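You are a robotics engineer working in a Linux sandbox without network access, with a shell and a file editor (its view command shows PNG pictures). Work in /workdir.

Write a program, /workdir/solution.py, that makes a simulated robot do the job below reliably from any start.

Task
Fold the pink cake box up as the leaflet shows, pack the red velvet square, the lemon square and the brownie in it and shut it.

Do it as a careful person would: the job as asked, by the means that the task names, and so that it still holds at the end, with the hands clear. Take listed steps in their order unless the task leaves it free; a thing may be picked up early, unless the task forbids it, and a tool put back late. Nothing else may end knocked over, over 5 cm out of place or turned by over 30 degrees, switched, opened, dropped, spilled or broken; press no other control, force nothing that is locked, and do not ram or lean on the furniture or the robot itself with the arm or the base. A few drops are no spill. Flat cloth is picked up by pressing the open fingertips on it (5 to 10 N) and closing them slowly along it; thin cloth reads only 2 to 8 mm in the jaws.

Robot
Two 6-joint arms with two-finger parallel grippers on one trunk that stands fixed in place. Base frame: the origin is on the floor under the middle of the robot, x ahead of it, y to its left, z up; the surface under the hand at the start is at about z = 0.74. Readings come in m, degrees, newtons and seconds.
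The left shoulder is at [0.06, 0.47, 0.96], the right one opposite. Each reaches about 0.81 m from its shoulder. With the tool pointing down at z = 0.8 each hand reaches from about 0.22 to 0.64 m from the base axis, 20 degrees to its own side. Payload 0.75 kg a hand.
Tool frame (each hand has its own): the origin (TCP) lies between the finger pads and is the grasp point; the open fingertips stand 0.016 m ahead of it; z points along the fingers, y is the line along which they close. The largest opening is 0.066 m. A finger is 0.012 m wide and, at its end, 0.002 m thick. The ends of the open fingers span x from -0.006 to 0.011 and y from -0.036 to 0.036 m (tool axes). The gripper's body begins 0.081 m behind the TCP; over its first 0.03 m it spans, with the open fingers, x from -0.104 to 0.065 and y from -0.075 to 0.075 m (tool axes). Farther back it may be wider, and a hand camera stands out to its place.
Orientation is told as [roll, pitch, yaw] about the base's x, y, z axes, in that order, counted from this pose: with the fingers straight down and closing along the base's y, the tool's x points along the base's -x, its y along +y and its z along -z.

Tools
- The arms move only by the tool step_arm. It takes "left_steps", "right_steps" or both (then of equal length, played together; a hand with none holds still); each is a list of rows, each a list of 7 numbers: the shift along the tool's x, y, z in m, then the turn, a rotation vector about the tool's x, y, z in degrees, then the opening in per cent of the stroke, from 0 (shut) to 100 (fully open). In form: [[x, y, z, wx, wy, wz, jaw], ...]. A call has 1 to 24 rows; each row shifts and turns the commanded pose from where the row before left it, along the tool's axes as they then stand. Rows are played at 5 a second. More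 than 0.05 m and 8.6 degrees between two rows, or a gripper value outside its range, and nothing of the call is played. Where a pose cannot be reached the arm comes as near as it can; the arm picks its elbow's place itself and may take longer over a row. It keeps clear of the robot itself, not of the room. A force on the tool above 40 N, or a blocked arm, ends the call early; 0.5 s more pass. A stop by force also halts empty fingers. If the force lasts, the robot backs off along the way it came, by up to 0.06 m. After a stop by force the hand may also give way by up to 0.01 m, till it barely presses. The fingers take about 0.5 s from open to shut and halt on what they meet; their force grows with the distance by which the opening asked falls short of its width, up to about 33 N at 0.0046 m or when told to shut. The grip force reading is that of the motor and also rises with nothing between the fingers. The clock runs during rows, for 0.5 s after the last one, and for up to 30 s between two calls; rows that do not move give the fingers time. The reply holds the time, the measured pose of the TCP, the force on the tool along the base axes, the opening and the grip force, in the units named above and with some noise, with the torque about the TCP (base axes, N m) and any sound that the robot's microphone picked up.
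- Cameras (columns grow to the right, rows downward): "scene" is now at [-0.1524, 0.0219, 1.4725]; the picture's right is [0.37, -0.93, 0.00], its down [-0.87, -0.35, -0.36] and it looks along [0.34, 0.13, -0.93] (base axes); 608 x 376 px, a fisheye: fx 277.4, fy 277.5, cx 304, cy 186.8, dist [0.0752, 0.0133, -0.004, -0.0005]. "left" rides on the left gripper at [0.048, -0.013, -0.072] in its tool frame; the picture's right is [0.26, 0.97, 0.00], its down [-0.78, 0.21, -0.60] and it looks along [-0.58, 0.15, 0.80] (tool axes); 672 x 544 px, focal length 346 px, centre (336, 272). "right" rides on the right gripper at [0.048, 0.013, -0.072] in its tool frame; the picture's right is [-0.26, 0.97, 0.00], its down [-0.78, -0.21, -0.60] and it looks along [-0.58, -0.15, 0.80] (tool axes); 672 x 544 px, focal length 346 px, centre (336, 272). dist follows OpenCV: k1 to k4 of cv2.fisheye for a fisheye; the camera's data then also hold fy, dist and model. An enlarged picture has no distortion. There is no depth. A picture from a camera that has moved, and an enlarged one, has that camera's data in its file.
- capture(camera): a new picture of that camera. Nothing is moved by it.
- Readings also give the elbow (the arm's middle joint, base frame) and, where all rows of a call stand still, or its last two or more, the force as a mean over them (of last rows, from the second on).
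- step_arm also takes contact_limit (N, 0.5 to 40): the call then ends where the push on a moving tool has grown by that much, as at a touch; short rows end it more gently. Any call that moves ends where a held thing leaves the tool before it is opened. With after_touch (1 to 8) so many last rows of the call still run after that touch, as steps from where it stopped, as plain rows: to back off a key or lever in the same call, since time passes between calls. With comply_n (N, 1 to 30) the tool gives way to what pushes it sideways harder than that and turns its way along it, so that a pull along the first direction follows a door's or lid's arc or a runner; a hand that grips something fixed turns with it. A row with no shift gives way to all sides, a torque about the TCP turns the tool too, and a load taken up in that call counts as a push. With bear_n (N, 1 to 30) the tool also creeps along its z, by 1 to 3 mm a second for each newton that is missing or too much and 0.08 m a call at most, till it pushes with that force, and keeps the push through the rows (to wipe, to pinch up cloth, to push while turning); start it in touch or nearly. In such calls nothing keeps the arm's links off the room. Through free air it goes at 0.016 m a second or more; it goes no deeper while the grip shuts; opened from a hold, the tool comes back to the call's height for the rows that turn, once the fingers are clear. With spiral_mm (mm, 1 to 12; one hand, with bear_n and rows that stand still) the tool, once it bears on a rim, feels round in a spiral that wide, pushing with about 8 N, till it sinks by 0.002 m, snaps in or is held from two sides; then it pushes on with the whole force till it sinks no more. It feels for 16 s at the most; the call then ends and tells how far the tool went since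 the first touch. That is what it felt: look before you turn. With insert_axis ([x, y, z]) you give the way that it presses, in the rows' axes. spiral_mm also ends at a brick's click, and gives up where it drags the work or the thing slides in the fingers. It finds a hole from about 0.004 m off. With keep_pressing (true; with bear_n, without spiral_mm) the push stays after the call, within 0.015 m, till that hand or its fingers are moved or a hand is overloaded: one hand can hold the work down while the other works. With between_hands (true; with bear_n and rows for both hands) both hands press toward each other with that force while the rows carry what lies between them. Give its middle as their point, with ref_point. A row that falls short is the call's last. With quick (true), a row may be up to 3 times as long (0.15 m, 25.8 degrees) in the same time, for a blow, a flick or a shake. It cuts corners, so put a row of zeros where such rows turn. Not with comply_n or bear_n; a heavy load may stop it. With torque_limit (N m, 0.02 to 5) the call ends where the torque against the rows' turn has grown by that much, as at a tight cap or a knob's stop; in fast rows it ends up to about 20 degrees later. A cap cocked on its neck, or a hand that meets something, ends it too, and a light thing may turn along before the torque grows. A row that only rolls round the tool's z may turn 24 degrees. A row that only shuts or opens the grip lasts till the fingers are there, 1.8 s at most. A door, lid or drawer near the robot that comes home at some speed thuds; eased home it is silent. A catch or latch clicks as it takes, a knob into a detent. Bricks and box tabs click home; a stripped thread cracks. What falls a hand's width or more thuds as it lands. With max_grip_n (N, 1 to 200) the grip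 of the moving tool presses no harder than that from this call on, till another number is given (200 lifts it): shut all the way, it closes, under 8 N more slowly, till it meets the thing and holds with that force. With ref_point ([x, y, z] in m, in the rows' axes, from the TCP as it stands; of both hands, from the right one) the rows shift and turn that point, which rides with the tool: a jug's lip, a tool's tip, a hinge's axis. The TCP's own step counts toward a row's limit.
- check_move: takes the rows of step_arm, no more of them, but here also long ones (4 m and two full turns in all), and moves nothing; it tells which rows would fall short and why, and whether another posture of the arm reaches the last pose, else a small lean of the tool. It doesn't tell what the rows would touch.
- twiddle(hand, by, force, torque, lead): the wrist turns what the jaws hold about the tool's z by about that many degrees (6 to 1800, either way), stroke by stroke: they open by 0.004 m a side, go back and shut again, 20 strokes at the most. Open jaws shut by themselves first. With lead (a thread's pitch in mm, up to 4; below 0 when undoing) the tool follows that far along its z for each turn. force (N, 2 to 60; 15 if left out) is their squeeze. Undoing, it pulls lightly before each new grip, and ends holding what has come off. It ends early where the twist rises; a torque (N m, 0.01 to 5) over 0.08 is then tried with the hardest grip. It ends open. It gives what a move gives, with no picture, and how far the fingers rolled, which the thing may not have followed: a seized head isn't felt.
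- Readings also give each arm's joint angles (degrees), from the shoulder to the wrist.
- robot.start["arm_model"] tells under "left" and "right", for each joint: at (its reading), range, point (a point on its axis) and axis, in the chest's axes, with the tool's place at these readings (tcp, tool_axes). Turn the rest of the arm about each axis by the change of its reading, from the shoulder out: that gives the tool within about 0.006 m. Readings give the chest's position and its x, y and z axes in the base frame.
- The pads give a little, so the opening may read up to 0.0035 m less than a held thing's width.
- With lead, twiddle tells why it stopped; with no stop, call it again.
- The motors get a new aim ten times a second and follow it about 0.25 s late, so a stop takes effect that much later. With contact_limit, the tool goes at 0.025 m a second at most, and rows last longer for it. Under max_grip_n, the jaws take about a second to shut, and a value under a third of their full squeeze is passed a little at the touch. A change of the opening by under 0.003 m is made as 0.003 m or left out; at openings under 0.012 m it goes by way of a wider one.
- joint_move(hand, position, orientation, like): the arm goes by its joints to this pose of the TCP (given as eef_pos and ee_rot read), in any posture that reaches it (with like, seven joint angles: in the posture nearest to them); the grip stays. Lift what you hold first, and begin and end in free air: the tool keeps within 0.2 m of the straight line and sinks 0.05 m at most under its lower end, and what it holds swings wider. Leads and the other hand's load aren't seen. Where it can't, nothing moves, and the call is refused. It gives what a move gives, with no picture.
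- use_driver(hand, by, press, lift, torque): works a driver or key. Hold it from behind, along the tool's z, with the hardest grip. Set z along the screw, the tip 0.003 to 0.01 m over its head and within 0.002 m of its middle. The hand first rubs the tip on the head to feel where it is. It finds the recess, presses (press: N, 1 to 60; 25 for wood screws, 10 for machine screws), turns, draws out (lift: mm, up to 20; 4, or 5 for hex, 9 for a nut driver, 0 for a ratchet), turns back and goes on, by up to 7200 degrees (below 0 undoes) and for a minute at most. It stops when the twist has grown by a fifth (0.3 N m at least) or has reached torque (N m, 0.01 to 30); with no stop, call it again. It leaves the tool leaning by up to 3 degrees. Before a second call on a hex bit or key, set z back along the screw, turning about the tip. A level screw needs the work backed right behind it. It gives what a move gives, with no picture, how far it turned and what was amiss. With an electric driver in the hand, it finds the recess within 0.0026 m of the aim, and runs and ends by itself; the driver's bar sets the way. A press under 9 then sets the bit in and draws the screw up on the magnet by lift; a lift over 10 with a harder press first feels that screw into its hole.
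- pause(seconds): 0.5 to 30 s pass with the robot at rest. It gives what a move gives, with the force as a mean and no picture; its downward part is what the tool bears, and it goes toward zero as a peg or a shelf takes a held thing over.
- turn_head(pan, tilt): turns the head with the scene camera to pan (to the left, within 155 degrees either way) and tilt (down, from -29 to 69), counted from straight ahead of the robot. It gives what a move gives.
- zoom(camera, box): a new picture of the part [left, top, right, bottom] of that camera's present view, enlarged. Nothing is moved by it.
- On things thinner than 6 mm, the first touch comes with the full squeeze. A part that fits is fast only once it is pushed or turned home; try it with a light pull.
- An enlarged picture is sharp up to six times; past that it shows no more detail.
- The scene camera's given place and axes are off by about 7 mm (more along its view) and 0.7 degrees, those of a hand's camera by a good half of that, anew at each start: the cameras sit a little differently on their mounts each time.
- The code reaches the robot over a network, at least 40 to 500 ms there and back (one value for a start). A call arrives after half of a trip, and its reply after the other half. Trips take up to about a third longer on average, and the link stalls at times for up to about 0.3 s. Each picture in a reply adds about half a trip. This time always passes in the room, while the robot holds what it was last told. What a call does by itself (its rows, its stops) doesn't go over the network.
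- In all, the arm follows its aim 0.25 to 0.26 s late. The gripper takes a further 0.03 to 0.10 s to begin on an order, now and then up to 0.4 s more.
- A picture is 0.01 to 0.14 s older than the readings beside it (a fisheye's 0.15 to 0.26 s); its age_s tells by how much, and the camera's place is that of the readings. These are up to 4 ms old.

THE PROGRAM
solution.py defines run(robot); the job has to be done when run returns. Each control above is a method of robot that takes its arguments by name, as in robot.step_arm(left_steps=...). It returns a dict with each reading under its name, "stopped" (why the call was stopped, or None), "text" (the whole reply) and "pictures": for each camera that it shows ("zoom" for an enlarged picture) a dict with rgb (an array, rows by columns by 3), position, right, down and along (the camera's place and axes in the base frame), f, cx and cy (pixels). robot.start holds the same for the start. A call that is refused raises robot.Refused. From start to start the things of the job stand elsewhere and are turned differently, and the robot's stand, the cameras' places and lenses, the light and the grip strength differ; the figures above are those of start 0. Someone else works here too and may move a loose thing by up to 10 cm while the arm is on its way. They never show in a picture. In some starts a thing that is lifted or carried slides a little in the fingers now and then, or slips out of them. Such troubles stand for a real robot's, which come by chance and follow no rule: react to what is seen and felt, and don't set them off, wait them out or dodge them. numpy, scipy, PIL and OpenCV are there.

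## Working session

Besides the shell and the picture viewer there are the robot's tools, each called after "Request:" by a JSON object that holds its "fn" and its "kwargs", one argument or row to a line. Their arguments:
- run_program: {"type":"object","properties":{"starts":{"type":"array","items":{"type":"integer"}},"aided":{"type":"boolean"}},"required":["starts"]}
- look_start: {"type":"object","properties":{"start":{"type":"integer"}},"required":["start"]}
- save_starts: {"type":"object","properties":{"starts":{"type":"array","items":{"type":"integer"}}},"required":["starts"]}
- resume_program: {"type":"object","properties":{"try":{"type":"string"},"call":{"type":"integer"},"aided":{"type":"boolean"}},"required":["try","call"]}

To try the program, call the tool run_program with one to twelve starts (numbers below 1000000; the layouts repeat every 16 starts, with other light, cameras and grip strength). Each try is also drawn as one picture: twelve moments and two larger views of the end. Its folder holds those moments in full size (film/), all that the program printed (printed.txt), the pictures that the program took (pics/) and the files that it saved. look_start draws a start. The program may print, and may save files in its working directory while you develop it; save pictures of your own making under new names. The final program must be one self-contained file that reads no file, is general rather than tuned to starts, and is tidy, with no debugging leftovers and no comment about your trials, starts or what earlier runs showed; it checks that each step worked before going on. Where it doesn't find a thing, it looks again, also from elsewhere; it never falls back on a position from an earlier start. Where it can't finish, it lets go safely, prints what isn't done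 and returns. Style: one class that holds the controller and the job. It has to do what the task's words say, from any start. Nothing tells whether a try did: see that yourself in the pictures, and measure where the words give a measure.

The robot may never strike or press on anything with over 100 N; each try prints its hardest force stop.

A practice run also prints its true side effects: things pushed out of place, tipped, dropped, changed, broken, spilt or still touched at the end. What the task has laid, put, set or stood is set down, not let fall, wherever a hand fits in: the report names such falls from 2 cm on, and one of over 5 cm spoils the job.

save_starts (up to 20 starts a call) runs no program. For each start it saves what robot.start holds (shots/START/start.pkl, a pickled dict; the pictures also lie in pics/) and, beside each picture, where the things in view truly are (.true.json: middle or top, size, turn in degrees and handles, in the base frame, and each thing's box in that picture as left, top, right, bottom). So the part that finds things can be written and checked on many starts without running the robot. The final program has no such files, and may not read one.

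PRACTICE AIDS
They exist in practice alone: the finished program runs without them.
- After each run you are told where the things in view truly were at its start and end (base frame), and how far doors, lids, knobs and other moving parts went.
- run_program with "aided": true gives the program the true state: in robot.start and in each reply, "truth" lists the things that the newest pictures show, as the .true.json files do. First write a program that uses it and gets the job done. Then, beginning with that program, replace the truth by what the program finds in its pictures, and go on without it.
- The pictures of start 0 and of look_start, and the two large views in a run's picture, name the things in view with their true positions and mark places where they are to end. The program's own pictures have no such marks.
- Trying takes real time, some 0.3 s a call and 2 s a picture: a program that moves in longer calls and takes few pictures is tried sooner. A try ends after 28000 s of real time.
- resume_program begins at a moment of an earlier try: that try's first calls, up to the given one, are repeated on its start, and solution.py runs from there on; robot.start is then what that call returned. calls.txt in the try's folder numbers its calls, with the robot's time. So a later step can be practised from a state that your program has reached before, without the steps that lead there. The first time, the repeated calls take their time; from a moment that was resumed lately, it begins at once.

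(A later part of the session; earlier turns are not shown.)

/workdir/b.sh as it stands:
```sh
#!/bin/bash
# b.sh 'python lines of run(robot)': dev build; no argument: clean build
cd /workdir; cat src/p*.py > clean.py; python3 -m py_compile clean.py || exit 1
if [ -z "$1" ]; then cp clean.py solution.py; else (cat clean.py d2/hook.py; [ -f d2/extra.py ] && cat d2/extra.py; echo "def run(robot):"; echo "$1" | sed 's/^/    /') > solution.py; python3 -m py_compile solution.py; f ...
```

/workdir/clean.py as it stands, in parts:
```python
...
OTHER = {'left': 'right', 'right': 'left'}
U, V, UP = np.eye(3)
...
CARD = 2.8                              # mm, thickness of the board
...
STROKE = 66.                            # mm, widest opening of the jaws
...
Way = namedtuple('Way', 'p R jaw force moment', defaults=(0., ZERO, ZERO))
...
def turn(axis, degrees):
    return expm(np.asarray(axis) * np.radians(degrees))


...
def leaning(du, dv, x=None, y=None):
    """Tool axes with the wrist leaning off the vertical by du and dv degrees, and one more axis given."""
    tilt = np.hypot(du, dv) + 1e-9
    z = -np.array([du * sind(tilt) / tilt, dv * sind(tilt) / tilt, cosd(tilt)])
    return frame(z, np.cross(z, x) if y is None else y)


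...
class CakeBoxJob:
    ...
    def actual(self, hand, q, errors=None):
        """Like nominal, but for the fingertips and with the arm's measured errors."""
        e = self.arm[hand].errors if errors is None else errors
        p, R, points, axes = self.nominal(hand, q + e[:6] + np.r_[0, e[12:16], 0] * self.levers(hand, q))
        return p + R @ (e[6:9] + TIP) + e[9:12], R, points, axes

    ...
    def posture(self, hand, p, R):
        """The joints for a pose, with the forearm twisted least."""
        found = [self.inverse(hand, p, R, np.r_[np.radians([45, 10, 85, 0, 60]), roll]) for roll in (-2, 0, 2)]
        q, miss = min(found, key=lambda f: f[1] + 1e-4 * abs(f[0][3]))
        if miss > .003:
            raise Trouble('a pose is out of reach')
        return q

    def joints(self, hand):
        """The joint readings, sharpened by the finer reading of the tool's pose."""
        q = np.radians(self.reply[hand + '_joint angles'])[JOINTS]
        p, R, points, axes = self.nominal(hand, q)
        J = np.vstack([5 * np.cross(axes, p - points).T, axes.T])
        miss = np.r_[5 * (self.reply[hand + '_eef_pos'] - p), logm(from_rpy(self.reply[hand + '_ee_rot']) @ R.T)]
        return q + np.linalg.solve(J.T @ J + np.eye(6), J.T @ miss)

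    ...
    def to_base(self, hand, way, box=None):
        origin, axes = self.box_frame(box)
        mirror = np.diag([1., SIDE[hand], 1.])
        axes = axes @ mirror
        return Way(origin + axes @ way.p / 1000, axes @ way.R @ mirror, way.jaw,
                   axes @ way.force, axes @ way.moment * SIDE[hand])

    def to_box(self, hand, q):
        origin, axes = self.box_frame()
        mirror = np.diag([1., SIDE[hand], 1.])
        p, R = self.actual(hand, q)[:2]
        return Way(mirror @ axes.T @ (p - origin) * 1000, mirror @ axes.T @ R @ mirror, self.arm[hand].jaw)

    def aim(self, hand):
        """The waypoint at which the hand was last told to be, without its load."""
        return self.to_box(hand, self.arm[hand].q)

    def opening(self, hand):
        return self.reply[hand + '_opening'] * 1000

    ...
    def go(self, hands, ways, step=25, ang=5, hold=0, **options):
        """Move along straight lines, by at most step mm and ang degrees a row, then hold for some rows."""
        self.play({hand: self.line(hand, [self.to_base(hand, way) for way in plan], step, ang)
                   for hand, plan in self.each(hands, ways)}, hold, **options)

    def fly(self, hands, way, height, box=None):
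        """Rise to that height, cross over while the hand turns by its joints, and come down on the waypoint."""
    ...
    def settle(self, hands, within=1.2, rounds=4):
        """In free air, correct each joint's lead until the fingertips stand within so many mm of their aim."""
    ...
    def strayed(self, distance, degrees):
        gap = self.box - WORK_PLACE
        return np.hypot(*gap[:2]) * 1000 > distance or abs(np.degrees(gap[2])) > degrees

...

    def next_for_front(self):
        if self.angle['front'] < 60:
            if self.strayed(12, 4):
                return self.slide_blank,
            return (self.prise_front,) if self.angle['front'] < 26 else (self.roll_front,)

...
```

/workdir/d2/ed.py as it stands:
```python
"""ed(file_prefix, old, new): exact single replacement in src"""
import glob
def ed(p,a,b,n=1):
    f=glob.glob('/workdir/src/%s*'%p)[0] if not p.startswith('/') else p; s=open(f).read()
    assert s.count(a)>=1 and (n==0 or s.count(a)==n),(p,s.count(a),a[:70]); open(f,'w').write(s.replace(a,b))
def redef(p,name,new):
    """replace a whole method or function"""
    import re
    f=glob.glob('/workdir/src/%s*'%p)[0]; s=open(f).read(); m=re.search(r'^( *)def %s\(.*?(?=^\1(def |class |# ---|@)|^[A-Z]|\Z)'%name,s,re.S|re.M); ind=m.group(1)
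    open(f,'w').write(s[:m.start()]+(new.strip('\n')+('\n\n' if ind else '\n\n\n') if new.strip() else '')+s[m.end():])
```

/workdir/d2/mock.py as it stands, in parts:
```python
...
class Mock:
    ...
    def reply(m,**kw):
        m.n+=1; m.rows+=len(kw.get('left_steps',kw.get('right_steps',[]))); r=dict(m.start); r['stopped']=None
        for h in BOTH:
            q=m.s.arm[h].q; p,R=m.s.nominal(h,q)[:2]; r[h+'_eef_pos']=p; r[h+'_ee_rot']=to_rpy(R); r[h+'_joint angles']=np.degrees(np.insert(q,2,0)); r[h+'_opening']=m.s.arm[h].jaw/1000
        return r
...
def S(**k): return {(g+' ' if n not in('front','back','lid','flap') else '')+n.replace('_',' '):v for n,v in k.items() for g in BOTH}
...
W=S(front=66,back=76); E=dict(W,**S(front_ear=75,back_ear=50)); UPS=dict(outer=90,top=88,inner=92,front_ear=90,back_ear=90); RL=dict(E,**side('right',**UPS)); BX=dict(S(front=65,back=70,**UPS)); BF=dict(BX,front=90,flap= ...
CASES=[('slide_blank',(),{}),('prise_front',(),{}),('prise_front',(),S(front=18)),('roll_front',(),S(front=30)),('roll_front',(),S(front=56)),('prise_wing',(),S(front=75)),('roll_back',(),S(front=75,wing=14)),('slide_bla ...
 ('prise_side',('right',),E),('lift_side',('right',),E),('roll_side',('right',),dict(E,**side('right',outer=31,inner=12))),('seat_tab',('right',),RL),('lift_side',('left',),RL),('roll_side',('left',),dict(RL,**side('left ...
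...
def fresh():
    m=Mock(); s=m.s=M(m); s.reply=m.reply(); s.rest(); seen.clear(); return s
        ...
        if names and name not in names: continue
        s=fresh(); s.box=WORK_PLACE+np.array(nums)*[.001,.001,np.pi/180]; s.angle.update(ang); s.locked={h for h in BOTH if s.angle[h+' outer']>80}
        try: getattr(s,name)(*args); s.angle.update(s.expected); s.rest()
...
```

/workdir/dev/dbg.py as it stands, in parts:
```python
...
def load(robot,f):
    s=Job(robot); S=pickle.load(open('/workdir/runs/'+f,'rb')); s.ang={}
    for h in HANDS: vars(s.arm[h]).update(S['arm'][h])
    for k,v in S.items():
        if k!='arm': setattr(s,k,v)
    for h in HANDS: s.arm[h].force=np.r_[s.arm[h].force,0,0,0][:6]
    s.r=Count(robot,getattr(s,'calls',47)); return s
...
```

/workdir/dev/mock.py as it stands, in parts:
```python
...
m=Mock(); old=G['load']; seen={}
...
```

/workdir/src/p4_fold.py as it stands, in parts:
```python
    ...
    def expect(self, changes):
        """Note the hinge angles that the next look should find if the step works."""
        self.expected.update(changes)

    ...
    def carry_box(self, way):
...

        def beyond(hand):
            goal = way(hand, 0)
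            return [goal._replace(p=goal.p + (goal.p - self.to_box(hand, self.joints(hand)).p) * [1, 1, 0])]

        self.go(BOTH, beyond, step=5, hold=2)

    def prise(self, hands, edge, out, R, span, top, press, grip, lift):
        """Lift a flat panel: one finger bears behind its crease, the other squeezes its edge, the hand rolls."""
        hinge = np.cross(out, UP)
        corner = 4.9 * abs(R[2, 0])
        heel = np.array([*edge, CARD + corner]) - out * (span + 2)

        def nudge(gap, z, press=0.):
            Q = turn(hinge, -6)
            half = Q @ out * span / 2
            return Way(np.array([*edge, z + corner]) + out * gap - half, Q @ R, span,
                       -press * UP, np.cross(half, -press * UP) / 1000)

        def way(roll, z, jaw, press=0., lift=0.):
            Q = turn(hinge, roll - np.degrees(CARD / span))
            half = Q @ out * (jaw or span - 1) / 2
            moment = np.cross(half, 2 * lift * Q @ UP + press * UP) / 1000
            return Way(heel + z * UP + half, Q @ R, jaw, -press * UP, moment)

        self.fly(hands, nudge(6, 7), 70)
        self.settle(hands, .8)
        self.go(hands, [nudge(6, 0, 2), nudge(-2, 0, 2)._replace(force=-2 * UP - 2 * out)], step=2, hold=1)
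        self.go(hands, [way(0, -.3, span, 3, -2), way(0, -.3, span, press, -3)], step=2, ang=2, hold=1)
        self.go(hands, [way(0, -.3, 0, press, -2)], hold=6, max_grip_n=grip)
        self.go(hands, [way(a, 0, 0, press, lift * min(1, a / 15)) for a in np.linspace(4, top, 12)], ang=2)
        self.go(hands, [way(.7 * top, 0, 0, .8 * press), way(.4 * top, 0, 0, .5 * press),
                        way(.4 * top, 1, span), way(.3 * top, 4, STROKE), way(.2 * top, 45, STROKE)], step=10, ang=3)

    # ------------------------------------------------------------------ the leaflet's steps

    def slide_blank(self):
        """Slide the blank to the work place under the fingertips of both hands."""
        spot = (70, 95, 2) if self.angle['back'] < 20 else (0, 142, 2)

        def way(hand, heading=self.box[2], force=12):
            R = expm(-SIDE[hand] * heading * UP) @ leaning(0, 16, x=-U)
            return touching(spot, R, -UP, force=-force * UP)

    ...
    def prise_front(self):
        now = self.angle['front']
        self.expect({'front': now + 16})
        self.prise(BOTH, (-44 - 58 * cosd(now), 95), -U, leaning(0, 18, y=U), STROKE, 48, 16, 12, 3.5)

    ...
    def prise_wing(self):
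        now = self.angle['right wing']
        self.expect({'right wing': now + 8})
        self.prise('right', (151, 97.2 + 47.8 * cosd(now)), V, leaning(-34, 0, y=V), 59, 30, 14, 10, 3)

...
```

Request:
{"fn": "resume_program", "kwargs": {
  "try": "054_start7",
  "call": 49,
  "aided": true
}}

```text
start 7: the program ran to its end; ended at 180 s after 68 calls; force stops 0; side effects: none; picture: runs/055_start7/film.png
truly, at the start (base frame, m): pink cake box middle [0.347, -0.011, 0.741], turned -82.0 degrees; red velvet square middle [0.338, 0.334, 0.755], turned 145.0 degrees; pink cake box inside top [0.351, -0.011, 0.743], turned -82.0 degrees; lemon square middle [0.418, 0.264, 0.754], turned 124.0 degrees; brownie middle [0.433, -0.307, 0.752], turned -84.0 degrees; pink cake box front wall middle [0.275, -0.021, 0.741], turned to -0.0 degrees (shut 90.0, open 0.0); pink cake box right front ear middle [0.294, -0.144, 0.741], turned to -0.0 degrees (shut 90.0, open 0.0); pink cake box right outer wall middle [0.367, -0.147, 0.741], turned to -0.0 degrees (shut 90.0, open 0.0); pink cake box right wall top middle [0.371, -0.179, 0.741], turned to -0.0 degrees (shut 90.0, open 0.0); pink cake box back wall middle [0.42, -0.001, 0.741], turned to -0.0 degrees (shut 90.0, open 0.0); pink cake box right back ear middle [0.436, -0.124, 0.741], turned to 0.0 degrees (shut 90.0, open 0.0); pink cake box left front ear middle [0.259, 0.101, 0.741], turned to -0.0 degrees (shut 90.0, open 0.0); pink cake box right inner wall middle [0.376, -0.211, 0.741], turned to 0.0 degrees (shut 90.0, open 0.0); pink cake box left outer wall middle [0.328, 0.125, 0.741], turned to -0.0 degrees (shut 90.0, open 0.0); pink cake box left back ear middle [0.401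, 0.121, 0.741], turned to 0.0 degrees (shut 90.0, open 0.0); pink cake box lid middle [0.491, 0.009, 0.741], turned to -0.0 degrees (shut 90.0, open 0.0)
truly, at the end (base frame, m): pink cake box middle [0.375, 0.001, 0.742], turned -88.0 degrees; red velvet square middle [0.338, 0.334, 0.755], turned 145.0 degrees; pink cake box inside top [0.379, 0.001, 0.743], turned -88.0 degrees; lemon square middle [0.418, 0.264, 0.754], turned 124.0 degrees; brownie middle [0.433, -0.307, 0.752], turned -84.0 degrees; butter cube middle [0.315, -0.433, 0.757], turned -85.0 degrees; butter plate middle [0.315, -0.46, 0.744], turned -90.0 degrees; butter cube middle [0.315, -0.487, 0.757], turned -94.0 degrees; creaming paddle middle [0.445, -0.46, 0.786], turned 0.0 degrees; push pop lid middle [0.43, 0.473, 0.754], turned -90.0 degrees; pink cake box left inner wall middle [0.369, 0.202, 0.742], turned to 0.1 degrees (shut 90.0, open 0.0); pink cake box right inner wall middle [0.381, -0.201, 0.742], turned to 0.1 degrees (shut 90.0, open 0.0); push pop lid middle [0.52, 0.473, 0.754], turned -90.0 degrees; pink cake box left wall top middle [0.37, 0.171, 0.742], turned to 0.1 degrees (shut 90.0, open 0.0); pink cake box right wall top middle [0.38, -0.169, 0.742], turned to 0.3 degrees (shut 90.0, open 0.0); swirl-topped sponge middle [0.437, 0.572, 0.766], turned -90.0 degrees
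truly, parts that move: pink cake box front wall turns from 90 (shut) to 0 (open) degrees: -0 at the start, -0 to 125.1 on the way, 67 at the end; pink cake box right front ear turns from 90 (shut) to 0 (open) degrees: -0 at the start, -2.1 to -0 on the way, -0.6 at the end; pink cake box right outer wall turns from 90 (shut) to 0 (open) degrees: -0 at the start, -0.3 to -0 on the way, -0 at the end; pink cake box right wall top turns from 90 (shut) to 0 (open) degrees: -0 at the start, -0 to 0.3 on the way, 0.3 at the end; pink cake box back wall turns from 90 (shut) to 0 (open) degrees: -0 at the start, -0.1 to 0.1 on the way, 0 at the end; pink cake box right back ear turns from 90 (shut) to 0 (open) degrees: 0 at the start, 0 to 0.2 on the way, 0.2 at the end; pink cake box left front ear turns from 90 (shut) to 0 (open) degrees: -0 at the start, -5.2 to 1.1 on the way, 1.1 at the end; pink cake box right inner wall turns from 90 (shut) to 0 (open) degrees: 0 at the start, 0 to 0.1 on the way, 0.1 at the end
#57 slide_blank |  | -1,-3,1 
   L832.0  | | d1,0,0 t0 l-6,0,0 F-15,10,14 o66 r-7,1,-1 F-18,-14,14 o66
   L833.0  | | d1,0,0 t0 l-5,0,0 F-8,7,23 o66 r-6,1,0 F-9,-8,22 o66
   L834.0  | | d0,0,0 t0 l-3,0,0 F-3,3,24 o60 r-4,1,0 F-7,-5,23 o61
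   L835.0  | F6 | d-8,6,0 t0 l2,13,-21 F-10,2,9 o8 r2,18,-23 F-12,-6,11 o6
   L836.0  | | d13,1,0 t0 l0,0,0 F10,-10,-5 o66 r2,1,-1 F9,10,-5 o66
#74 prise_front | F7? | 12,-2,1 
#83 slide_blank |  | 1,-1,1 
   L832.0  | | d1,0,0 t0 l-1,0,0 F-15,10,10 o66 r-4,0,0 F-16,-12,14 o66
   L833.0  | | d1,0,0 t0 l-1,1,0 F-5,6,24 o66 r-2,0,0 F-6,-4,21 o66
   L834.0  | | d1,0,0 t0 l-1,1,0 F-6,8,25 o64 r-6,0,0 F-9,-8,27 o56
   L835.0  | F52 | d2,0,0 t0 l-5,1,-4 F-21,3,26 o54 r-7,3,-6 F-22,0,27 o54
   L836.0  | F24 | d11,0,0 t0 l2,-3,2 F10,-10,-5 o66 r4,-2,2 F10,10,-6 o66
#100 prise_front | F25? | 11,-1,1 
   L832.0  | | d3,1,0 t0 l-1,2,0 F-13,10,14 o66 r5,2,1 F-8,-9,4 o66
   L833.0  | | d3,1,1 t0 l-1,2,0 F-6,4,20 o66 r2,2,0 F0,-2,14 o64
   L834.0  | F37 | d2,1,0 t0 l1,2,0 F-3,4,21 o51 r2,2,0 F-1,-2,17 o52
   L835.0  | Rfe-2 Lfe-5 F125 | d-11,2,0 t1 l-1,9,-21 F-14,-2,9 o3 r-4,11,-23 F-16,1,9 o3
   L836.0  | Lfe1 F67 | d-8,2,1 t0 l1,-7,5 F11,-10,-5 o66 r0,-3,2 F11,10,-5 o66
#117 prise_front | F61? Rfe7? | 2,1,1 
end #117 sim 179s real 141s cpu 7s
```

```bash
cd /workdir && cat > /tmp/e.py <<'EOF'
exec(open('d2/ed.py').read())
ed('p4',"- out * (span + 2)\n\n        def nudge","- out * span\n\n        def nudge")
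ed('p4',"""        self.go(hands, [nudge(6, 0, 2), nudge(-2, 0, 2)._replace(force=-2 * UP - 2 * out)], step=2, hold=1)
""","""        self.go(hands, [nudge(6, 0, 1), nudge(-8, 0, 1)], step=2, hold=1)
        pushed = np.mean([self.to_base(hand, self.reached(hand)).p - self.to_base(hand, nudge(0, 0)).p
                          for hand in BOTH if hand in hands], 0)
        self.box[:2] += pushed[:2]
""")
ed('p4',"leaning(0, 18, y=U), STROKE, 48, 16, 12, 3.5)","leaning(0, 18, y=U), STROKE, 24 if now < 4 else 48, 16, 12, 3.5)")
ed('p4',"self.to_box(hand, self.joints(hand)).p)","self.reached(hand).p)")
ed('p2',"""    def opening(self, hand):""","""    def reached(self, hand):
        \"\"\"The waypoint at which the hand really is.\"\"\"
        return self.to_box(hand, self.joints(hand))

    def opening(self, hand):""")
ed('p6',"self.angle['front'] < 26","self.angle['front'] < 18")
EOF
python3 /tmp/e.py; python3 d2/mock.py prise_front prise_wing prise_side roll_front;  ./b.sh "s=begin(robot,'055/100'); s.limit=3; s.watch('roll_front',3); s.watch('prise_wing',2); play(s,'raise_front','raise_back')" && echo ok
```

```text
rows 608
ok
```

Request:
{"fn": "resume_program", "kwargs": {
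  "try": "055_start7",
  "call": 100,
  "aided": true
}}

```text
start 7: the program ran to its end; ended at 228 s after 47 calls; force stops 2, the hardest at 40 N; side effects: none; picture: runs/056_start7/film.png
truly, at the start (base frame, m): pink cake box middle [0.347, -0.011, 0.741], turned -82.0 degrees; red velvet square middle [0.338, 0.334, 0.755], turned 145.0 degrees; pink cake box inside top [0.351, -0.011, 0.743], turned -82.0 degrees; lemon square middle [0.418, 0.264, 0.754], turned 124.0 degrees; brownie middle [0.433, -0.307, 0.752], turned -84.0 degrees; pink cake box front wall middle [0.275, -0.021, 0.741], turned to -0.0 degrees (shut 90.0, open 0.0); pink cake box right front ear middle [0.294, -0.144, 0.741], turned to -0.0 degrees (shut 90.0, open 0.0); pink cake box right outer wall middle [0.367, -0.147, 0.741], turned to -0.0 degrees (shut 90.0, open 0.0); pink cake box right wall top middle [0.371, -0.179, 0.741], turned to -0.0 degrees (shut 90.0, open 0.0); pink cake box back wall middle [0.42, -0.001, 0.741], turned to -0.0 degrees (shut 90.0, open 0.0); pink cake box right back ear middle [0.436, -0.124, 0.741], turned to 0.0 degrees (shut 90.0, open 0.0); pink cake box left front ear middle [0.259, 0.101, 0.741], turned to -0.0 degrees (shut 90.0, open 0.0); pink cake box right inner wall middle [0.376, -0.211, 0.741], turned to 0.0 degrees (shut 90.0, open 0.0); pink cake box left outer wall middle [0.328, 0.125, 0.741], turned to -0.0 degrees (shut 90.0, open 0.0); pink cake box left back ear middle [0.401, 0.121, 0.741], turned to 0.0 degrees (shut 90.0, open 0.0); pink cake box lid middle [0.491, 0.009, 0.741], turned to -0.0 degrees (shut 90.0, open 0.0)
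truly, at the end (base frame, m): pink cake box middle [0.381, -0.004, 0.742], turned -89.0 degrees; red velvet square middle [0.338, 0.334, 0.755], turned 145.0 degrees; pink cake box inside top [0.385, -0.004, 0.743], turned -89.0 degrees; lemon square middle [0.418, 0.265, 0.754], turned 122.0 degrees; brownie middle [0.433, -0.307, 0.752], turned -84.0 degrees; butter cube middle [0.315, -0.433, 0.757], turned -85.0 degrees; butter plate middle [0.315, -0.46, 0.744], turned -90.0 degrees; butter cube middle [0.315, -0.487, 0.757], turned -94.0 degrees; creaming paddle middle [0.445, -0.46, 0.786], turned 0.0 degrees; push pop lid middle [0.43, 0.473, 0.754], turned -90.0 degrees; pink cake box right inner wall middle [0.383, -0.205, 0.742], turned to 0.2 degrees (shut 90.0, open 0.0); pink cake box left inner wall middle [0.378, 0.197, 0.742], turned to 0.1 degrees (shut 90.0, open 0.0); push pop lid middle [0.52, 0.473, 0.754], turned -90.0 degrees; pink cake box right wall top middle [0.383, -0.174, 0.742], turned to 0.3 degrees (shut 90.0, open 0.0); pink cake box left wall top middle [0.379, 0.166, 0.742], turned to 0.1 degrees (shut 90.0, open 0.0); swirl-topped sponge middle [0.437, 0.572, 0.766], turned -90.0 degrees
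truly, parts that move: pink cake box front wall turns from 90 (shut) to 0 (open) degrees: -0 at the start, -0 to 51.8 on the way, 12.7 at the end; pink cake box right front ear turns from 90 (shut) to 0 (open) degrees: -0 at the start, -1.9 to 5.1 on the way, 0.9 at the end; pink cake box right outer wall turns from 90 (shut) to 0 (open) degrees: -0 at the start, -0 to 6.8 on the way, 0.1 at the end; pink cake box right wall top turns from 90 (shut) to 0 (open) degrees: -0 at the start, -0 to 0.3 on the way, 0.3 at the end; pink cake box back wall turns from 90 (shut) to 0 (open) degrees: -0 at the start, -0.1 to 0.1 on the way, 0 at the end; pink cake box right back ear turns from 90 (shut) to 0 (open) degrees: 0 at the start, 0 to 0.5 on the way, 0.1 at the end; pink cake box left front ear turns from 90 (shut) to 0 (open) degrees: -0 at the start, -1.4 to 10.2 on the way, -0.5 at the end; pink cake box right inner wall turns from 90 (shut) to 0 (open) degrees: 0 at the start, 0 to 0.2 on the way, 0.2 at the end
   L899.0  | | d1,0,0 t0 l3,4,0 F-7,12,9 o66 r1,1,0 F-7,-10,8 o66
   L900.0  | Rfe-2 F39 | d29,0,0 t1 l3,2,-1 F2,-3,-7 o6 r0,-1,0 F2,4,-8 o6
   L901.0  STOP#106(stopped in row 10 (right han) | F23 | d49,1,0 t0 l-1,1,-1 F-3,2,3 o0 r0,0,0 F0,-1,2 o0
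   L901.1  | F14 | d49,1,0 t1 l0,16,-23 F-14,9,5 o0 r0,18,-24 F-15,-9,4 o0
roll_front: the arm was stopped: stopped in row 8 (left hand): the force on the tool passed its limit at 40 N (the readings are from after the stop); the commanded pose is now the measured one
#120 roll_front STOP#112(stopped in row 8 (left hand)) | F17? Lfe6? Lo6? Rfe6? Ro5? | 71,1,-3 ERR[-2.9  0.1 -0.4] 
slide_blank: the arm was stopped: stopped in row 5 (left hand): the force on the tool passed its limit at 40 N (the readings are from after the stop); the commanded pose is now the measured one
#136 slide_blank STOP#128(stopped in row 5 (left hand)) |  | 12,-9,-0 ERR[-2.8 -0.6  0.2] 
#147 slide_blank |  | 5,-4,0 ERR[-3.  -0.2 -0.3] 
NOT DONE: dev limit 
end #147 sim 227s real 83s cpu 2s
```

```bash
cd /workdir && cat > d2/lg.py <<'EOF'
import pickle,sys,glob,numpy as np
np.set_printoptions(precision=0,suppress=True)
L=pickle.load(open(glob.glob('/workdir/runs/%s_*/log.pk'%sys.argv[1])[0],'rb')); a,b=map(int,sys.argv[2:4])
for n,r in L:
    if a<=n<=b: print(n,*['%s %s F%s |%d| o%d'%(h[0],np.array(r[h+'_eef_pos'])*1e3,np.array(r[h+'_ft_force']),np.linalg.norm(r[h+'_ft_force']),r[h+'_opening']*1e3) for h in('left','right')])
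EOF
python3 d2/lg.py 056 121 145; python3 d2/lg.py 055 50 57
```

```text
121 l [518. 103. 765.] F[ 5. -3.  3.] |6| o0 r [ 506. -105.  764.] F[3. 1. 4.] |4| o0
122 l [519. 105. 765.] F[ 17. -11.  -5.] |20| o0 r [ 508. -104.  768.] F[ 9.  5. -4.] |10| o0
123 l [518. 106. 763.] F[ 20. -11.  -5.] |23| o0 r [ 509. -103.  770.] F[-2. -2. -4.] |4| o0
124 l [520. 104. 769.] F[ 6. -3. -7.] |9| o0 r [ 510. -103.  771.] F[ 1.  1. -6.] |5| o0
125 l [520. 103. 773.] F[-3.  1. -7.] |7| o0 r [ 511. -103.  772.] F[-5. -2. -6.] |7| o0
126 l [521. 101. 760.] F[-11.   5.  22.] |24| o0 r [ 509. -100.  759.] F[-10.  -6.  20.] |23| o0
127 l [451. 112. 760.] F[17. -9.  6.] |20| o0 r [ 451. -106.  760.] F[17. 10.  6.] |20| o0
128 l [452. 110. 762.] F[ 1. -2. -0.] |2| o0 r [ 451. -105.  760.] F[-5. -4.  1.] |6| o0
131 l [451. 106. 764.] F[-2. -0.  2.] |2| o24 r [ 451. -104.  760.] F[6. 6. 6.] |10| o0
132 l [448. 125. 796.] F[ 14. -10.  -6.] |18| o25 r [ 451. -104.  760.] F[6. 4. 6.] |9| o0
133 l [448. 125. 797.] F[ 12. -10.  -6.] |16| o25 r [ 450. -101.  763.] F[3. 4. 6.] |8| o23
134 l [448. 125. 797.] F[ 13. -11.  -7.] |18| o25 r [ 446. -120.  795.] F[13. 11. -6.] |18| o25
135 l [330. 372. 914.] F[11. -4. -2.] |12| o25 r [ 333. -373.  914.] F[10.  4. -4.] |11| o25
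137 l [453.  99. 766.] F[ 3. -3.  5.] |6| o0 r [ 451. -112.  764.] F[1. 2. 5.] |5| o0
138 l [454. 100. 766.] F[-4.  2. -5.] |6| o0 r [ 453. -114.  764.] F[-6. -4. -6.] |9| o0
139 l [457.  98. 770.] F[ 2. -1. -6.] |6| o0 r [ 456. -110.  769.] F[-1. -1. -6.] |5| o0
140 l [457.  98. 770.] F[ 13. -10.  -6.] |17| o0 r [ 457. -110.  772.] F[16. 11. -5.] |19| o0
141 l [458.  96. 774.] F[ 17. -11.  -7.] |21| o0 r [ 456. -109.  774.] F[16. 12. -6.] |20| o0
142 l [457.  95. 760.] F[-5.  4. 25.] |25| o0 r [ 455. -106.  759.] F[-12.  -9.  23.] |27| o0
143 l [447. 104. 760.] F[ 16. -15.   4.] |22| o0 r [ 448. -103.  760.] F[15. 10.  5.] |18| o0
144 l [447. 104. 760.] F[-12.  12.  20.] |26| o0 r [ 448. -102.  760.] F[-13. -19.  25.] |34| o0
145 l [446.  98. 788.] F[ 3. -1. -6.] |6| o0 r [442. -89. 786.] F[-2. -3. -8.] |8| o0
50 l [410. 101. 778.] F[ 2. -2.  5.] |5| o0 r [432. -98. 776.] F[3. 2. 5.] |6| o0
51 l [409. 102. 776.] F[ 4. -2.  4.] |5| o0 r [ 431. -100.  774.] F[11. 12. -5.] |16| o0
52 l [409. 100. 760.] F[-7.  6. 16.] |18| o0 r [431. -97. 760.] F[-7. -5. 14.] |15| o0
53 l [436.  99. 760.] F[-21.  11.  21.] |31| o0 r [440. -98. 759.] F[-16. -12.  20.] |28| o0
54 l [446. 100. 760.] F[-20.  12.  22.] |31| o0 r [446. -97. 759.] F[-17. -13.  21.] |30| o0
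55 l [455. 102. 783.] F[-2.  1. -7.] |7| o0 r [449. -93. 781.] F[ 0.  0. -7.] |6| o0
56 l [330. 370. 919.] F[13. -4. -3.] |13| o0 r [ 334. -371.  916.] F[12.  4. -2.] |13| o0
```

```bash
cd /workdir && cat > /tmp/e.py <<'EOF'
exec(open('d2/ed.py').read())
ed('p4',"""

        def beyond(hand):
            goal = way(hand, 0)
            return [goal._replace(p=goal.p + (goal.p - self.reached(hand).p) * [1, 1, 0])]

        self.go(BOTH, beyond, step=5, hold=2)
""","""
        lag = {hand: self.aim(hand).p - self.reached(hand).p for hand in BOTH}

        def beyond(hand):
            goal = way(hand, 0)
            return [goal._replace(p=goal.p + [lag[hand][0], (lag[hand][1] - lag[OTHER[hand]][1]) / 2, 0])]

        self.go(BOTH, beyond, step=3, hold=2)
""")
ed('p4',"force=12):\n            R = expm","force=8):\n            R = expm")
redef('p4','roll_front','')
redef('p4','prise','''
    def prise(self, hands, edge, out, R, span, top, press, grip, lift):
        """Lift a panel: one finger bears behind its crease, the other squeezes its edge, and the hand rolls."""
        hinge = np.cross(out, UP)
        edge = np.array([*edge, 4.9 * abs(R[2, 0])])

        def nudge(gap, z, press=0.):
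            Q = turn(hinge, -6)
            half = Q @ out * span / 2
            return Way(edge + z * UP + out * gap - half, Q @ R, span, -press * UP, np.cross(half, -press * UP) / 1000)

        def way(hand, roll, z, jaw, press=0., lift=0.):
            Q = turn(hinge, roll - np.degrees(CARD / span))
            half = Q @ out * (jaw or self.opening(hand) + 1) / 2
            moment = np.cross(half, 2 * lift * Q @ UP + press * UP) / 1000
            return Way(edge - out * span + (CARD + z) * UP + half, Q @ R, jaw, -press * UP, moment)

        def move(stages, **options):
            self.go(hands, lambda hand: [way(hand, *stage) for stage in stages], **options)

        self.fly(hands, nudge(6, 7), 85)
        self.settle(hands, .8)
        self.go(hands, [nudge(6, 0, 1), nudge(-8, 0, 1)], step=2, hold=1)
        self.box[:2] += np.mean([self.to_base(hand, self.reached(hand)).p - self.to_base(hand, nudge(0, 0)).p
                                 for hand in BOTH if hand in hands], 0)[:2]
        move([(0, -.3, span, 3, -2), (0, -.3, span, press, -3)], step=2, ang=2, hold=1)
        move([(0, -.3, 0, press, -2)], hold=6, max_grip_n=grip)
        for rolls in np.linspace(4, top, 12).reshape(4, 3):
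            move([(a, 0, 0, press, lift * min(1, a / 15)) for a in rolls], step=5, ang=2)
        move([(top, 0, 0, press, lift)], step=5, hold=1)
        move([(.7 * top, 0, 0, .8 * press), (.4 * top, 0, 0, .5 * press),
              (.4 * top, 1, span), (.3 * top, 4, STROKE), (.2 * top, 70, STROKE)], step=10, ang=3)
''')
redef('p6','next_for_front','''
    def next_for_front(self):
        if self.angle['front'] < 58:
            return (self.slide_blank,) if self.strayed(15, 5) else (self.prise_front,)
''')
ed('p4',"self.expect({'front': now + 16})","self.expect({'front': np.interp(now, [0, 15, 30], [8, 35, 68])})")
ed('/workdir/d2/mock.py',"('roll_front',(),S(front=30)),('roll_front',(),S(front=56)),","('prise_front',(),S(front=40)),")
EOF
python3 /tmp/e.py; python3 d2/mock.py prise_front prise_wing prise_side slide_blank;  ./b.sh "s=begin(robot,'054/49'); s.limit=9; s.watch('prise_wing',2); s.watch('roll_back',2); play(s,'raise_front','raise_back')" && echo ok
```

```text
   prise_front:879 table 11
   prise_front:879 table 11
TROUBLE prise_wing a path is out of reach [884, 844]
   prise_side:943 R front 2
rows 634
ok
```

```bash
cd /workdir && sed -n '842,845p;879p' clean.py; python3 - <<'EOF'
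import sys; sys.argv=['x']; __name__='m'
exec(open('/workdir/d2/mock.py').read())
s=fresh()
for lean in(-34,-38):
  for roll in(0,15,30):
    for jaw in(2,48):
        R=leaning(lean,0,y=V); Q=turn(U,roll-3); w=Way(np.array([151,145-59-8,5.])+Q@V*jaw/2,Q@R,0); b=s.to_base('right',w)
        try: q=s.posture('right',b.p,b.R); P=s.actual('right',q)[2]; print(lean,roll,jaw,np.degrees(q).round(),np.linalg.norm(P[4]-P[1]).round(3))
        except Trouble: print(lean,roll,jaw,'no')
EOF
```

```text
        move([(0, -.3, 0, press, -2)], hold=6, max_grip_n=grip)
        for rolls in np.linspace(4, top, 12).reshape(4, 3):
            move([(a, 0, 0, press, lift * min(1, a / 15)) for a in rolls], step=5, ang=2)
        move([(top, 0, 0, press, lift)], step=5, hold=1)
        self.prise(BOTH, (-44 - 58 * cosd(now), 95), -U, leaning(0, 18, y=U), STROKE, 24 if now < 4 else 48, 16, 12, 3.5)
-34 0 2 [ 48.  51.  75. -42.  35.  80.] 0.514
-34 0 48 [ 46.  48.  81. -45.  32.  82.] 0.497
-34 15 2 [ 51.  58.  61. -42.  54.  71.] 0.55
-34 15 48 [ 50.  54.  68. -44.  51.  73.] 0.532
-34 30 2 no
-34 30 48 [ 53.  63.  51. -46.  70.  63.] 0.569
-38 0 2 [ 49.  51.  78. -52.  34.  90.] 0.507
-38 0 48 [ 47.  48.  83. -56.  31.  93.] 0.49
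-38 15 2 [ 52.  57.  65. -48.  52.  77.] 0.541
-38 15 48 [ 51.  53.  72. -50.  49.  79.] 0.523
-38 30 2 [ 55.  67.  47. -49.  70.  65.] 0.577
-38 30 48 [ 54.  62.  57. -50.  66.  67.] 0.559
```

```bash
cd /workdir && sed -i 's/leaning(-34, 0, y=V), 59, 30/leaning(-37, 0, y=V), 59, 30/' src/p4_fold.py; python3 d2/mock.py prise_wing;  ./b.sh "s=begin(robot,'054/49'); s.limit=9; s.watch('roll_back',2); play(s,'raise_front','raise_back')" && echo ok
```

```text
TROUBLE prise_wing a path is out of reach [884, 844]
rows 74
ok
```

```bash
cd /workdir && python3 - <<'EOF'
exec(open('d2/ed.py').read())
ed('/workdir/d2/mock.py',"r[h+'_opening']=m.s.arm[h].jaw/1000","r[h+'_opening']=(m.s.arm[h].jaw or getattr(m,'held',0))/1000")
ed('/workdir/d2/mock.py',"s.angle.update(ang); s.locked","s.robot.held=46*(name in('prise_wing','prise_side')); s.angle.update(ang); s.locked")
EOF
python3 d2/mock.py prise_wing;  ./b.sh "s=begin(robot,'054/49'); s.limit=9; s.watch('roll_back',2); play(s,'raise_front','raise_back')" && echo ok
```

```text
rows 106
ok
```

Request:
{"fn": "resume_program", "kwargs": {
  "try": "054_start7",
  "call": 49,
  "aided": true
}}

```text
start 7: the program ran to its end; ended at 309 s after 128 calls; force stops 3, the hardest at 40 N; side effects: none; picture: runs/057_start7/film.png
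truly, at the start (base frame, m): pink cake box middle [0.347, -0.011, 0.741], turned -82.0 degrees; red velvet square middle [0.338, 0.334, 0.755], turned 145.0 degrees; pink cake box inside top [0.351, -0.011, 0.743], turned -82.0 degrees; lemon square middle [0.418, 0.264, 0.754], turned 124.0 degrees; brownie middle [0.433, -0.307, 0.752], turned -84.0 degrees; pink cake box front wall middle [0.275, -0.021, 0.741], turned to -0.0 degrees (shut 90.0, open 0.0); pink cake box right front ear middle [0.294, -0.144, 0.741], turned to -0.0 degrees (shut 90.0, open 0.0); pink cake box right outer wall middle [0.367, -0.147, 0.741], turned to -0.0 degrees (shut 90.0, open 0.0); pink cake box right wall top middle [0.371, -0.179, 0.741], turned to -0.0 degrees (shut 90.0, open 0.0); pink cake box back wall middle [0.42, -0.001, 0.741], turned to -0.0 degrees (shut 90.0, open 0.0); pink cake box right back ear middle [0.436, -0.124, 0.741], turned to 0.0 degrees (shut 90.0, open 0.0); pink cake box left front ear middle [0.259, 0.101, 0.741], turned to -0.0 degrees (shut 90.0, open 0.0); pink cake box right inner wall middle [0.376, -0.211, 0.741], turned to 0.0 degrees (shut 90.0, open 0.0); pink cake box left outer wall middle [0.328, 0.125, 0.741], turned to -0.0 degrees (shut 90.0, open 0.0); pink cake box left back ear middle [0.401, 0.121, 0.741], turned to 0.0 degrees (shut 90.0, open 0.0); pink cake box lid middle [0.491, 0.009, 0.741], turned to -0.0 degrees (shut 90.0, open 0.0)
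truly, at the end (base frame, m): pink cake box middle [0.378, 0.018, 0.742], turned -92.0 degrees; red velvet square middle [0.338, 0.334, 0.755], turned 145.0 degrees; pink cake box inside top [0.382, 0.018, 0.743], turned -92.0 degrees; lemon square middle [0.419, 0.277, 0.754], turned 115.0 degrees; brownie middle [0.433, -0.309, 0.752], turned -83.0 degrees; butter cube middle [0.315, -0.433, 0.757], turned -85.0 degrees; butter plate middle [0.315, -0.46, 0.744], turned -90.0 degrees; butter cube middle [0.315, -0.487, 0.757], turned -94.0 degrees; creaming paddle middle [0.445, -0.46, 0.786], turned 0.0 degrees; push pop lid middle [0.43, 0.473, 0.754], turned -90.0 degrees; pink cake box left inner wall middle [0.386, 0.219, 0.742], turned to 0.7 degrees (shut 90.0, open 0.0); pink cake box right inner wall middle [0.369, -0.183, 0.742], turned to 0.8 degrees (shut 90.0, open 0.0); pink cake box left wall top middle [0.384, 0.187, 0.742], turned to 0.6 degrees (shut 90.0, open 0.0); push pop lid middle [0.52, 0.473, 0.754], turned -90.0 degrees; swirl-topped sponge middle [0.437, 0.572, 0.766], turned -90.0 degrees; pink cake box left front ear middle [0.327, 0.144, 0.766], turned to 1.3 degrees (shut 90.0, open 0.0)
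truly, parts that move: pink cake box front wall turns from 90 (shut) to 0 (open) degrees: -0 at the start, -0 to 115 on the way, 64.6 at the end; pink cake box right front ear turns from 90 (shut) to 0 (open) degrees: -0 at the start, -1 to 4.9 on the way, -0.4 at the end; pink cake box right outer wall turns from 90 (shut) to 0 (open) degrees: -0 at the start, -0 to 11.5 on the way, -0 at the end; pink cake box right wall top turns from 90 (shut) to 0 (open) degrees: -0 at the start, -0 to 4.4 on the way, 0.6 at the end; pink cake box back wall turns from 90 (shut) to 0 (open) degrees: -0 at the start, -0 to 0.1 on the way, -0 at the end; pink cake box right back ear turns from 90 (shut) to 0 (open) degrees: 0 at the start, 0 to 0.3 on the way, 0.3 at the end; pink cake box left front ear turns from 90 (shut) to 0 (open) degrees: -0 at the start, -0.2 to 2.8 on the way, 1.3 at the end; pink cake box right inner wall turns from 90 (shut) to 0 (open) degrees: 0 at the start, 0 to 3.4 on the way, 0.8 at the end
#57 slide_blank |  | -3,-3,2 
#73 prise_front | F6? | -12,-2,-4 
#88 prise_front | F23? | 2,0,-2 
prise_front: the arm was stopped: stopped in row 6 (left hand): the force on the tool passed its limit at 40 N (the readings are from after the stop); the commanded pose is now the measured one
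#108 prise_front STOP#100(stopped in row 6 (left hand)) | F46(42) B5? Lw-7? Lo5? Rbe7? | 29,-84,3 ERR[ 0.1 -3.   1.5] TILT3 
#119 slide_blank | Lw-1? Ro6? | 1,-3,-2 ERR[-3.2  0.7  0.1] 
prise_front: the arm was stopped: stopped in row 6 (right hand): the force on the tool passed its limit at 40 N (the readings are from after the stop); the commanded pose is now the measured one
#138 prise_front STOP#130(stopped in row 6 (right hand) | F57(65) Lfe6? Rbe0? | 37,-19,-2 ERR[-2.9 -0.1  0.2] 
#149 slide_blank | Rfe6? Ro0? | 6,-3,-1 
#163 prise_wing | Rw8? | 7,9,-1 
prise_wing: the arm was stopped: stopped in row 6 (right hand): the force on the tool passed its limit at 40 N (the readings are from after the stop); the commanded pose is now the measured one
#177 prise_wing STOP#171(stopped in row 6 (right hand) | Lo0? Rfe0? Rw12? | 5,17,-3 
NOT DONE: dev limit 
end #177 sim 308s real 287s cpu 9s
```

```bash
cd /workdir && python3 d2/lg.py 057 58 107;  python3 d2/lg.py 057 122 137; python3 d2/lg.py 057 150 176 | cut -d' ' -f1 > /tmp/a; python3 d2/lg.py 057 150 176 | sed 's/ l .* r / r /'
```

```text
58 l [289. 102. 764.] F[-4.  9.  5.] |11| o65 r [ 292. -106.  770.] F[-3. -5.  4.] |7| o65
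59 l [290.  94. 769.] F[-2.  3. -7.] |8| o65 r [ 294. -101.  771.] F[ -6. -10.   4.] |12| o65
60 l [292.  93. 770.] F[  7. -10.  -8.] |14| o65 r [ 294. -101.  771.] F[-6. -8.  4.] |10| o65
61 l [291.  94. 770.] F[  7. -11.  -8.] |15| o65 r [ 295. -100.  772.] F[-4. -8.  5.] |10| o65
62 l [290.  95. 771.] F[ 3. -5. -8.] |10| o65 r [296. -99. 773.] F[ 7. 11. -8.] |14| o65
63 l [301.  96. 763.] F[-9. 10.  6.] |14| o65 r [ 297. -100.  764.] F[-18. -12.  13.] |24| o65
64 l [300.  96. 761.] F[ 0.  3. 17.] |17| o65 r [ 298. -101.  762.] F[-5. -3. 19.] |19| o65
65 l [300.  97. 761.] F[-1.  3. 20.] |20| o62 r [ 298. -102.  762.] F[ 6. 10.  7.] |13| o55
66 l [299.  96. 766.] F[-8.  6. 20.] |22| o55 r [ 301. -103.  765.] F[-14.  -7.  25.] |30| o54
67 l [301.  96. 769.] F[-13.   9.  24.] |29| o54 r [ 304. -103.  767.] F[-17. -10.  26.] |32| o54
68 l [303.  95. 771.] F[-14.   9.  24.] |28| o54 r [ 306. -103.  768.] F[-16.  -7.  25.] |30| o54
69 l [312.  97. 769.] F[-4. -0. 16.] |16| o32 r [ 317. -108.  764.] F[-1.  3. 14.] |14| o29
70 l [320. 101. 763.] F[-10.   3.  18.] |21| o0 r [ 324. -109.  758.] F[-14.  -6.  20.] |25| o1
71 l [299.  94. 836.] F[ 3. -2. -8.] |8| o65 r [ 306. -102.  834.] F[ 4.  3. -8.] |9| o65
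72 l [333. 370. 922.] F[ 6. -2. -6.] |8| o65 r [ 336. -373.  918.] F[10.  4. -2.] |11| o65
74 l [290. 104. 770.] F[-1. -0.  5.] |5| o65 r [273. -95. 768.] F[-3. -7.  6.] |10| o65
75 l [293. 103. 770.] F[  8. -10.  -7.] |14| o65 r [273. -93. 771.] F[-0. -1. -8.] |8| o65
76 l [295. 104. 771.] F[-3.  2. -8.] |9| o65 r [274. -92. 771.] F[-4. -8.  5.] |10| o65
77 l [293. 104. 770.] F[ 2. -2.  5.] |5| o65 r [275. -91. 771.] F[ -5. -10.   5.] |12| o65
78 l [296. 102. 763.] F[-17.  15.  14.] |26| o65 r [288. -91. 764.] F[-10. -11.   7.] |16| o65
79 l [298. 103. 761.] F[-7.  6. 21.] |23| o65 r [288. -92. 762.] F[ 3.  1. 16.] |16| o64
80 l [300. 103. 761.] F[  6. -10.  22.] |25| o58 r [287. -92. 762.] F[-0. -2. 17.] |17| o62
81 l [303. 102. 768.] F[-11.   4.  21.] |23| o56 r [289. -95. 766.] F[-5. -3. 20.] |20| o55
82 l [308. 100. 773.] F[-17.   5.  24.] |29| o55 r [295. -96. 770.] F[-14.  -6.  25.] |29| o55
83 l [314.  99. 777.] F[-21.   6.  26.] |33| o55 r [300. -97. 772.] F[-17.  -2.  26.] |31| o54
84 l [322.  99. 780.] F[-24.   6.  30.] |38| o55 r [307. -97. 773.] F[-20.  -1.  30.] |36| o54
85 l [323.  99. 780.] F[-22.   8.  31.] |39| o55 r [307. -97. 773.] F[-20.  -2.  30.] |36| o54
86 l [305. 102. 839.] F[ 11. -10.  -6.] |16| o65 r [291. -90. 838.] F[10. 10. -5.] |15| o65
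87 l [331. 369. 918.] F[ 9. -3. -3.] |10| o65 r [ 340. -371.  920.] F[ 5.  1. -6.] |7| o65
89 l [305. 109. 768.] F[-6.  8.  6.] |11| o65 r [297. -92. 770.] F[-5. -9.  4.] |11| o65
90 l [307. 105. 770.] F[-7.  9.  4.] |12| o65 r [298. -91. 771.] F[-2. -1. -6.] |6| o65
91 l [307. 104. 770.] F[-7.  9.  5.] |12| o65 r [298. -90. 771.] F[ 3.  5. -8.] |10| o65
92 l [308. 103. 770.] F[-8. 10.  4.] |13| o65 r [298. -90. 773.] F[ 8. 11. -7.] |15| o65
93 l [308. 103. 770.] F[-8.  9.  4.] |12| o65 r [298. -92. 772.] F[ 7. 12. -8.] |15| o65
94 l [316. 102. 763.] F[-11.  10.   8.] |16| o65 r [311. -91. 765.] F[ -9. -10.   4.] |14| o65
95 l [317. 102. 761.] F[-6.  5. 18.] |20| o65 r [311. -93. 762.] F[-1. -2. 12.] |12| o65
96 l [318. 103. 761.] F[-1. -2. 20.] |20| o61 r [310. -94. 762.] F[12. 14. 18.] |25| o61
97 l [319. 102. 768.] F[-12.   6.  21.] |25| o51 r [311. -96. 766.] F[-11.  -5.  18.] |21| o51
98 l [326. 100. 772.] F[-21.  10.  27.] |35| o48 r [318. -97. 768.] F[-17.  -7.  23.] |29| o48
99 l [335.  99. 776.] F[-23.   9.  28.] |37| o48 r [326. -98. 770.] F[-19.  -5.  26.] |32| o48
100 l [342. 100. 780.] F[13. -6.  4.] |14| o45 r [333. -98. 773.] F[10.  6.  5.] |12| o45
103 l [345. 100. 786.] F[-4.  3.  1.] |5| o35 r [335. -98. 779.] F[ 1. -2. 11.] |11| o32
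104 l [375. 112. 816.] F[-11.   7.  -1.] |13| o35 r [335. -97. 779.] F[ 2. -2. 10.] |9| o32
105 l [376. 112. 818.] F[-9.  5. -1.] |10| o35 r [334. -98. 777.] F[-6. -6. 11.] |13| o42
106 l [376. 112. 818.] F[-7.  5. -1.] |8| o35 r [ 360. -112.  804.] F[-6. -4. -5.] |8| o37
107 l [331. 373. 915.] F[12. -4. -1.] |12| o35 r [ 334. -373.  913.] F[12.  4.  1.] |13| o32
122 l [316. 101. 772.] F[-1.  0. -9.] |9| o65 r [306. -96. 771.] F[-5. -6.  6.] |9| o65
123 l [316. 102. 768.] F[-7.  8.  4.] |11| o65 r [308. -95. 772.] F[ 3.  4. -7.] |8| o65
124 l [319. 100. 770.] F[ 1. -0. -8.] |7| o65 r [307. -97. 770.] F[ -7. -10.   3.] |12| o65
125 l [330.  97. 763.] F[-12.  10.   8.] |16| o65 r [307. -97. 764.] F[-23. -21.  20.] |36| o65
126 l [330.  98. 761.] F[ 1.  2. 19.] |19| o64 r [308. -98. 762.] F[-10.  -7.  24.] |27| o65
127 l [331.  98. 761.] F[ 2.  2. 20.] |19| o44 r [316. -99. 762.] F[ 1. -3. 22.] |22| o37
128 l [340.  98. 764.] F[-3. -2. 19.] |19| o16 r [ 330. -102.  762.] F[-7. -2. 18.] |19| o12
129 l [350.  96. 764.] F[-21.   7.  26.] |33| o2 r [ 339. -103.  760.] F[-20.  -6.  27.] |33| o2
130 l [362.  96. 764.] F[12. -7.  3.] |14| o2 r [ 349. -103.  758.] F[11.  6.  5.] |13| o2
133 l [361.  94. 769.] F[-1.  2.  7.] |7| o23 r [ 349. -104.  759.] F[2. 2. 6.] |6| o3
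134 l [379. 111. 794.] F[-2.  2. -7.] |7| o25 r [ 349. -104.  759.] F[ 2. -0.  7.] |7| o2
135 l [380. 111. 795.] F[-1.  0. -7.] |7| o25 r [ 346. -102.  764.] F[-1.  0. 14.] |13| o23
136 l [381. 111. 796.] F[-2.  1. -7.] |7| o25 r [ 367. -120.  789.] F[-5. -2. -8.] |9| o22
137 l [331. 372. 912.] F[12. -4. -1.] |13| o25 r [ 333. -373.  913.] F[12.  6. -1.] |13| o25
150 r [ 513. -126.  766.] F[-8. -9.  6.] |13| o58
151 r [ 514. -125.  768.] F[-2. -3. -7.] |7| o58
152 r [ 515. -124.  771.] F[-1. -2. -7.] |7| o58
153 r [ 518. -114.  764.] F[-11. -15.   8.] |20| o59
154 r [ 518. -113.  762.] F[ -8. -11.  20.] |24| o58
155 r [ 517. -118.  762.] F[8. 4. 9.] |12| o50
156 r [ 518. -114.  766.] F[-10. -18.  25.] |32| o49
157 r [ 519. -112.  768.] F[ -8. -19.  24.] |31| o49
158 r [ 520. -109.  770.] F[ -7. -21.  25.] |33| o48
159 r [ 521. -106.  772.] F[ -8. -23.  26.] |35| o48
160 r [ 521. -106.  772.] F[ -6. -22.  26.] |34| o48
161 r [ 517. -116.  834.] F[ 9. 11. -6.] |15| o65
162 r [ 336. -372.  921.] F[ 9.  4. -3.] |10| o65
164 r [ 516. -111.  771.] F[-10.  -9.   7.] |15| o59
165 r [519. -99. 764.] F[-11. -14.   7.] |18| o59
166 r [519. -98. 762.] F[-3. -8. 17.] |19| o59
167 r [ 516. -104.  762.] F[ 6.  1. 10.] |11| o48
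168 r [519. -99. 765.] F[-14. -21.  26.] |36| o47
169 r [520. -96. 768.] F[-14. -23.  27.] |37| o47
170 r [520. -94. 770.] F[-13. -25.  28.] |39| o46
171 r [522. -91. 773.] F[12. 18. -0.] |22| o49
174 r [521. -91. 772.] F[-5. -9.  4.] |11| o46
175 r [493. -76. 796.] F[15. 22. -8.] |27| o46
176 r [ 335. -373.  913.] F[14.  5. -1.] |14| o46
```

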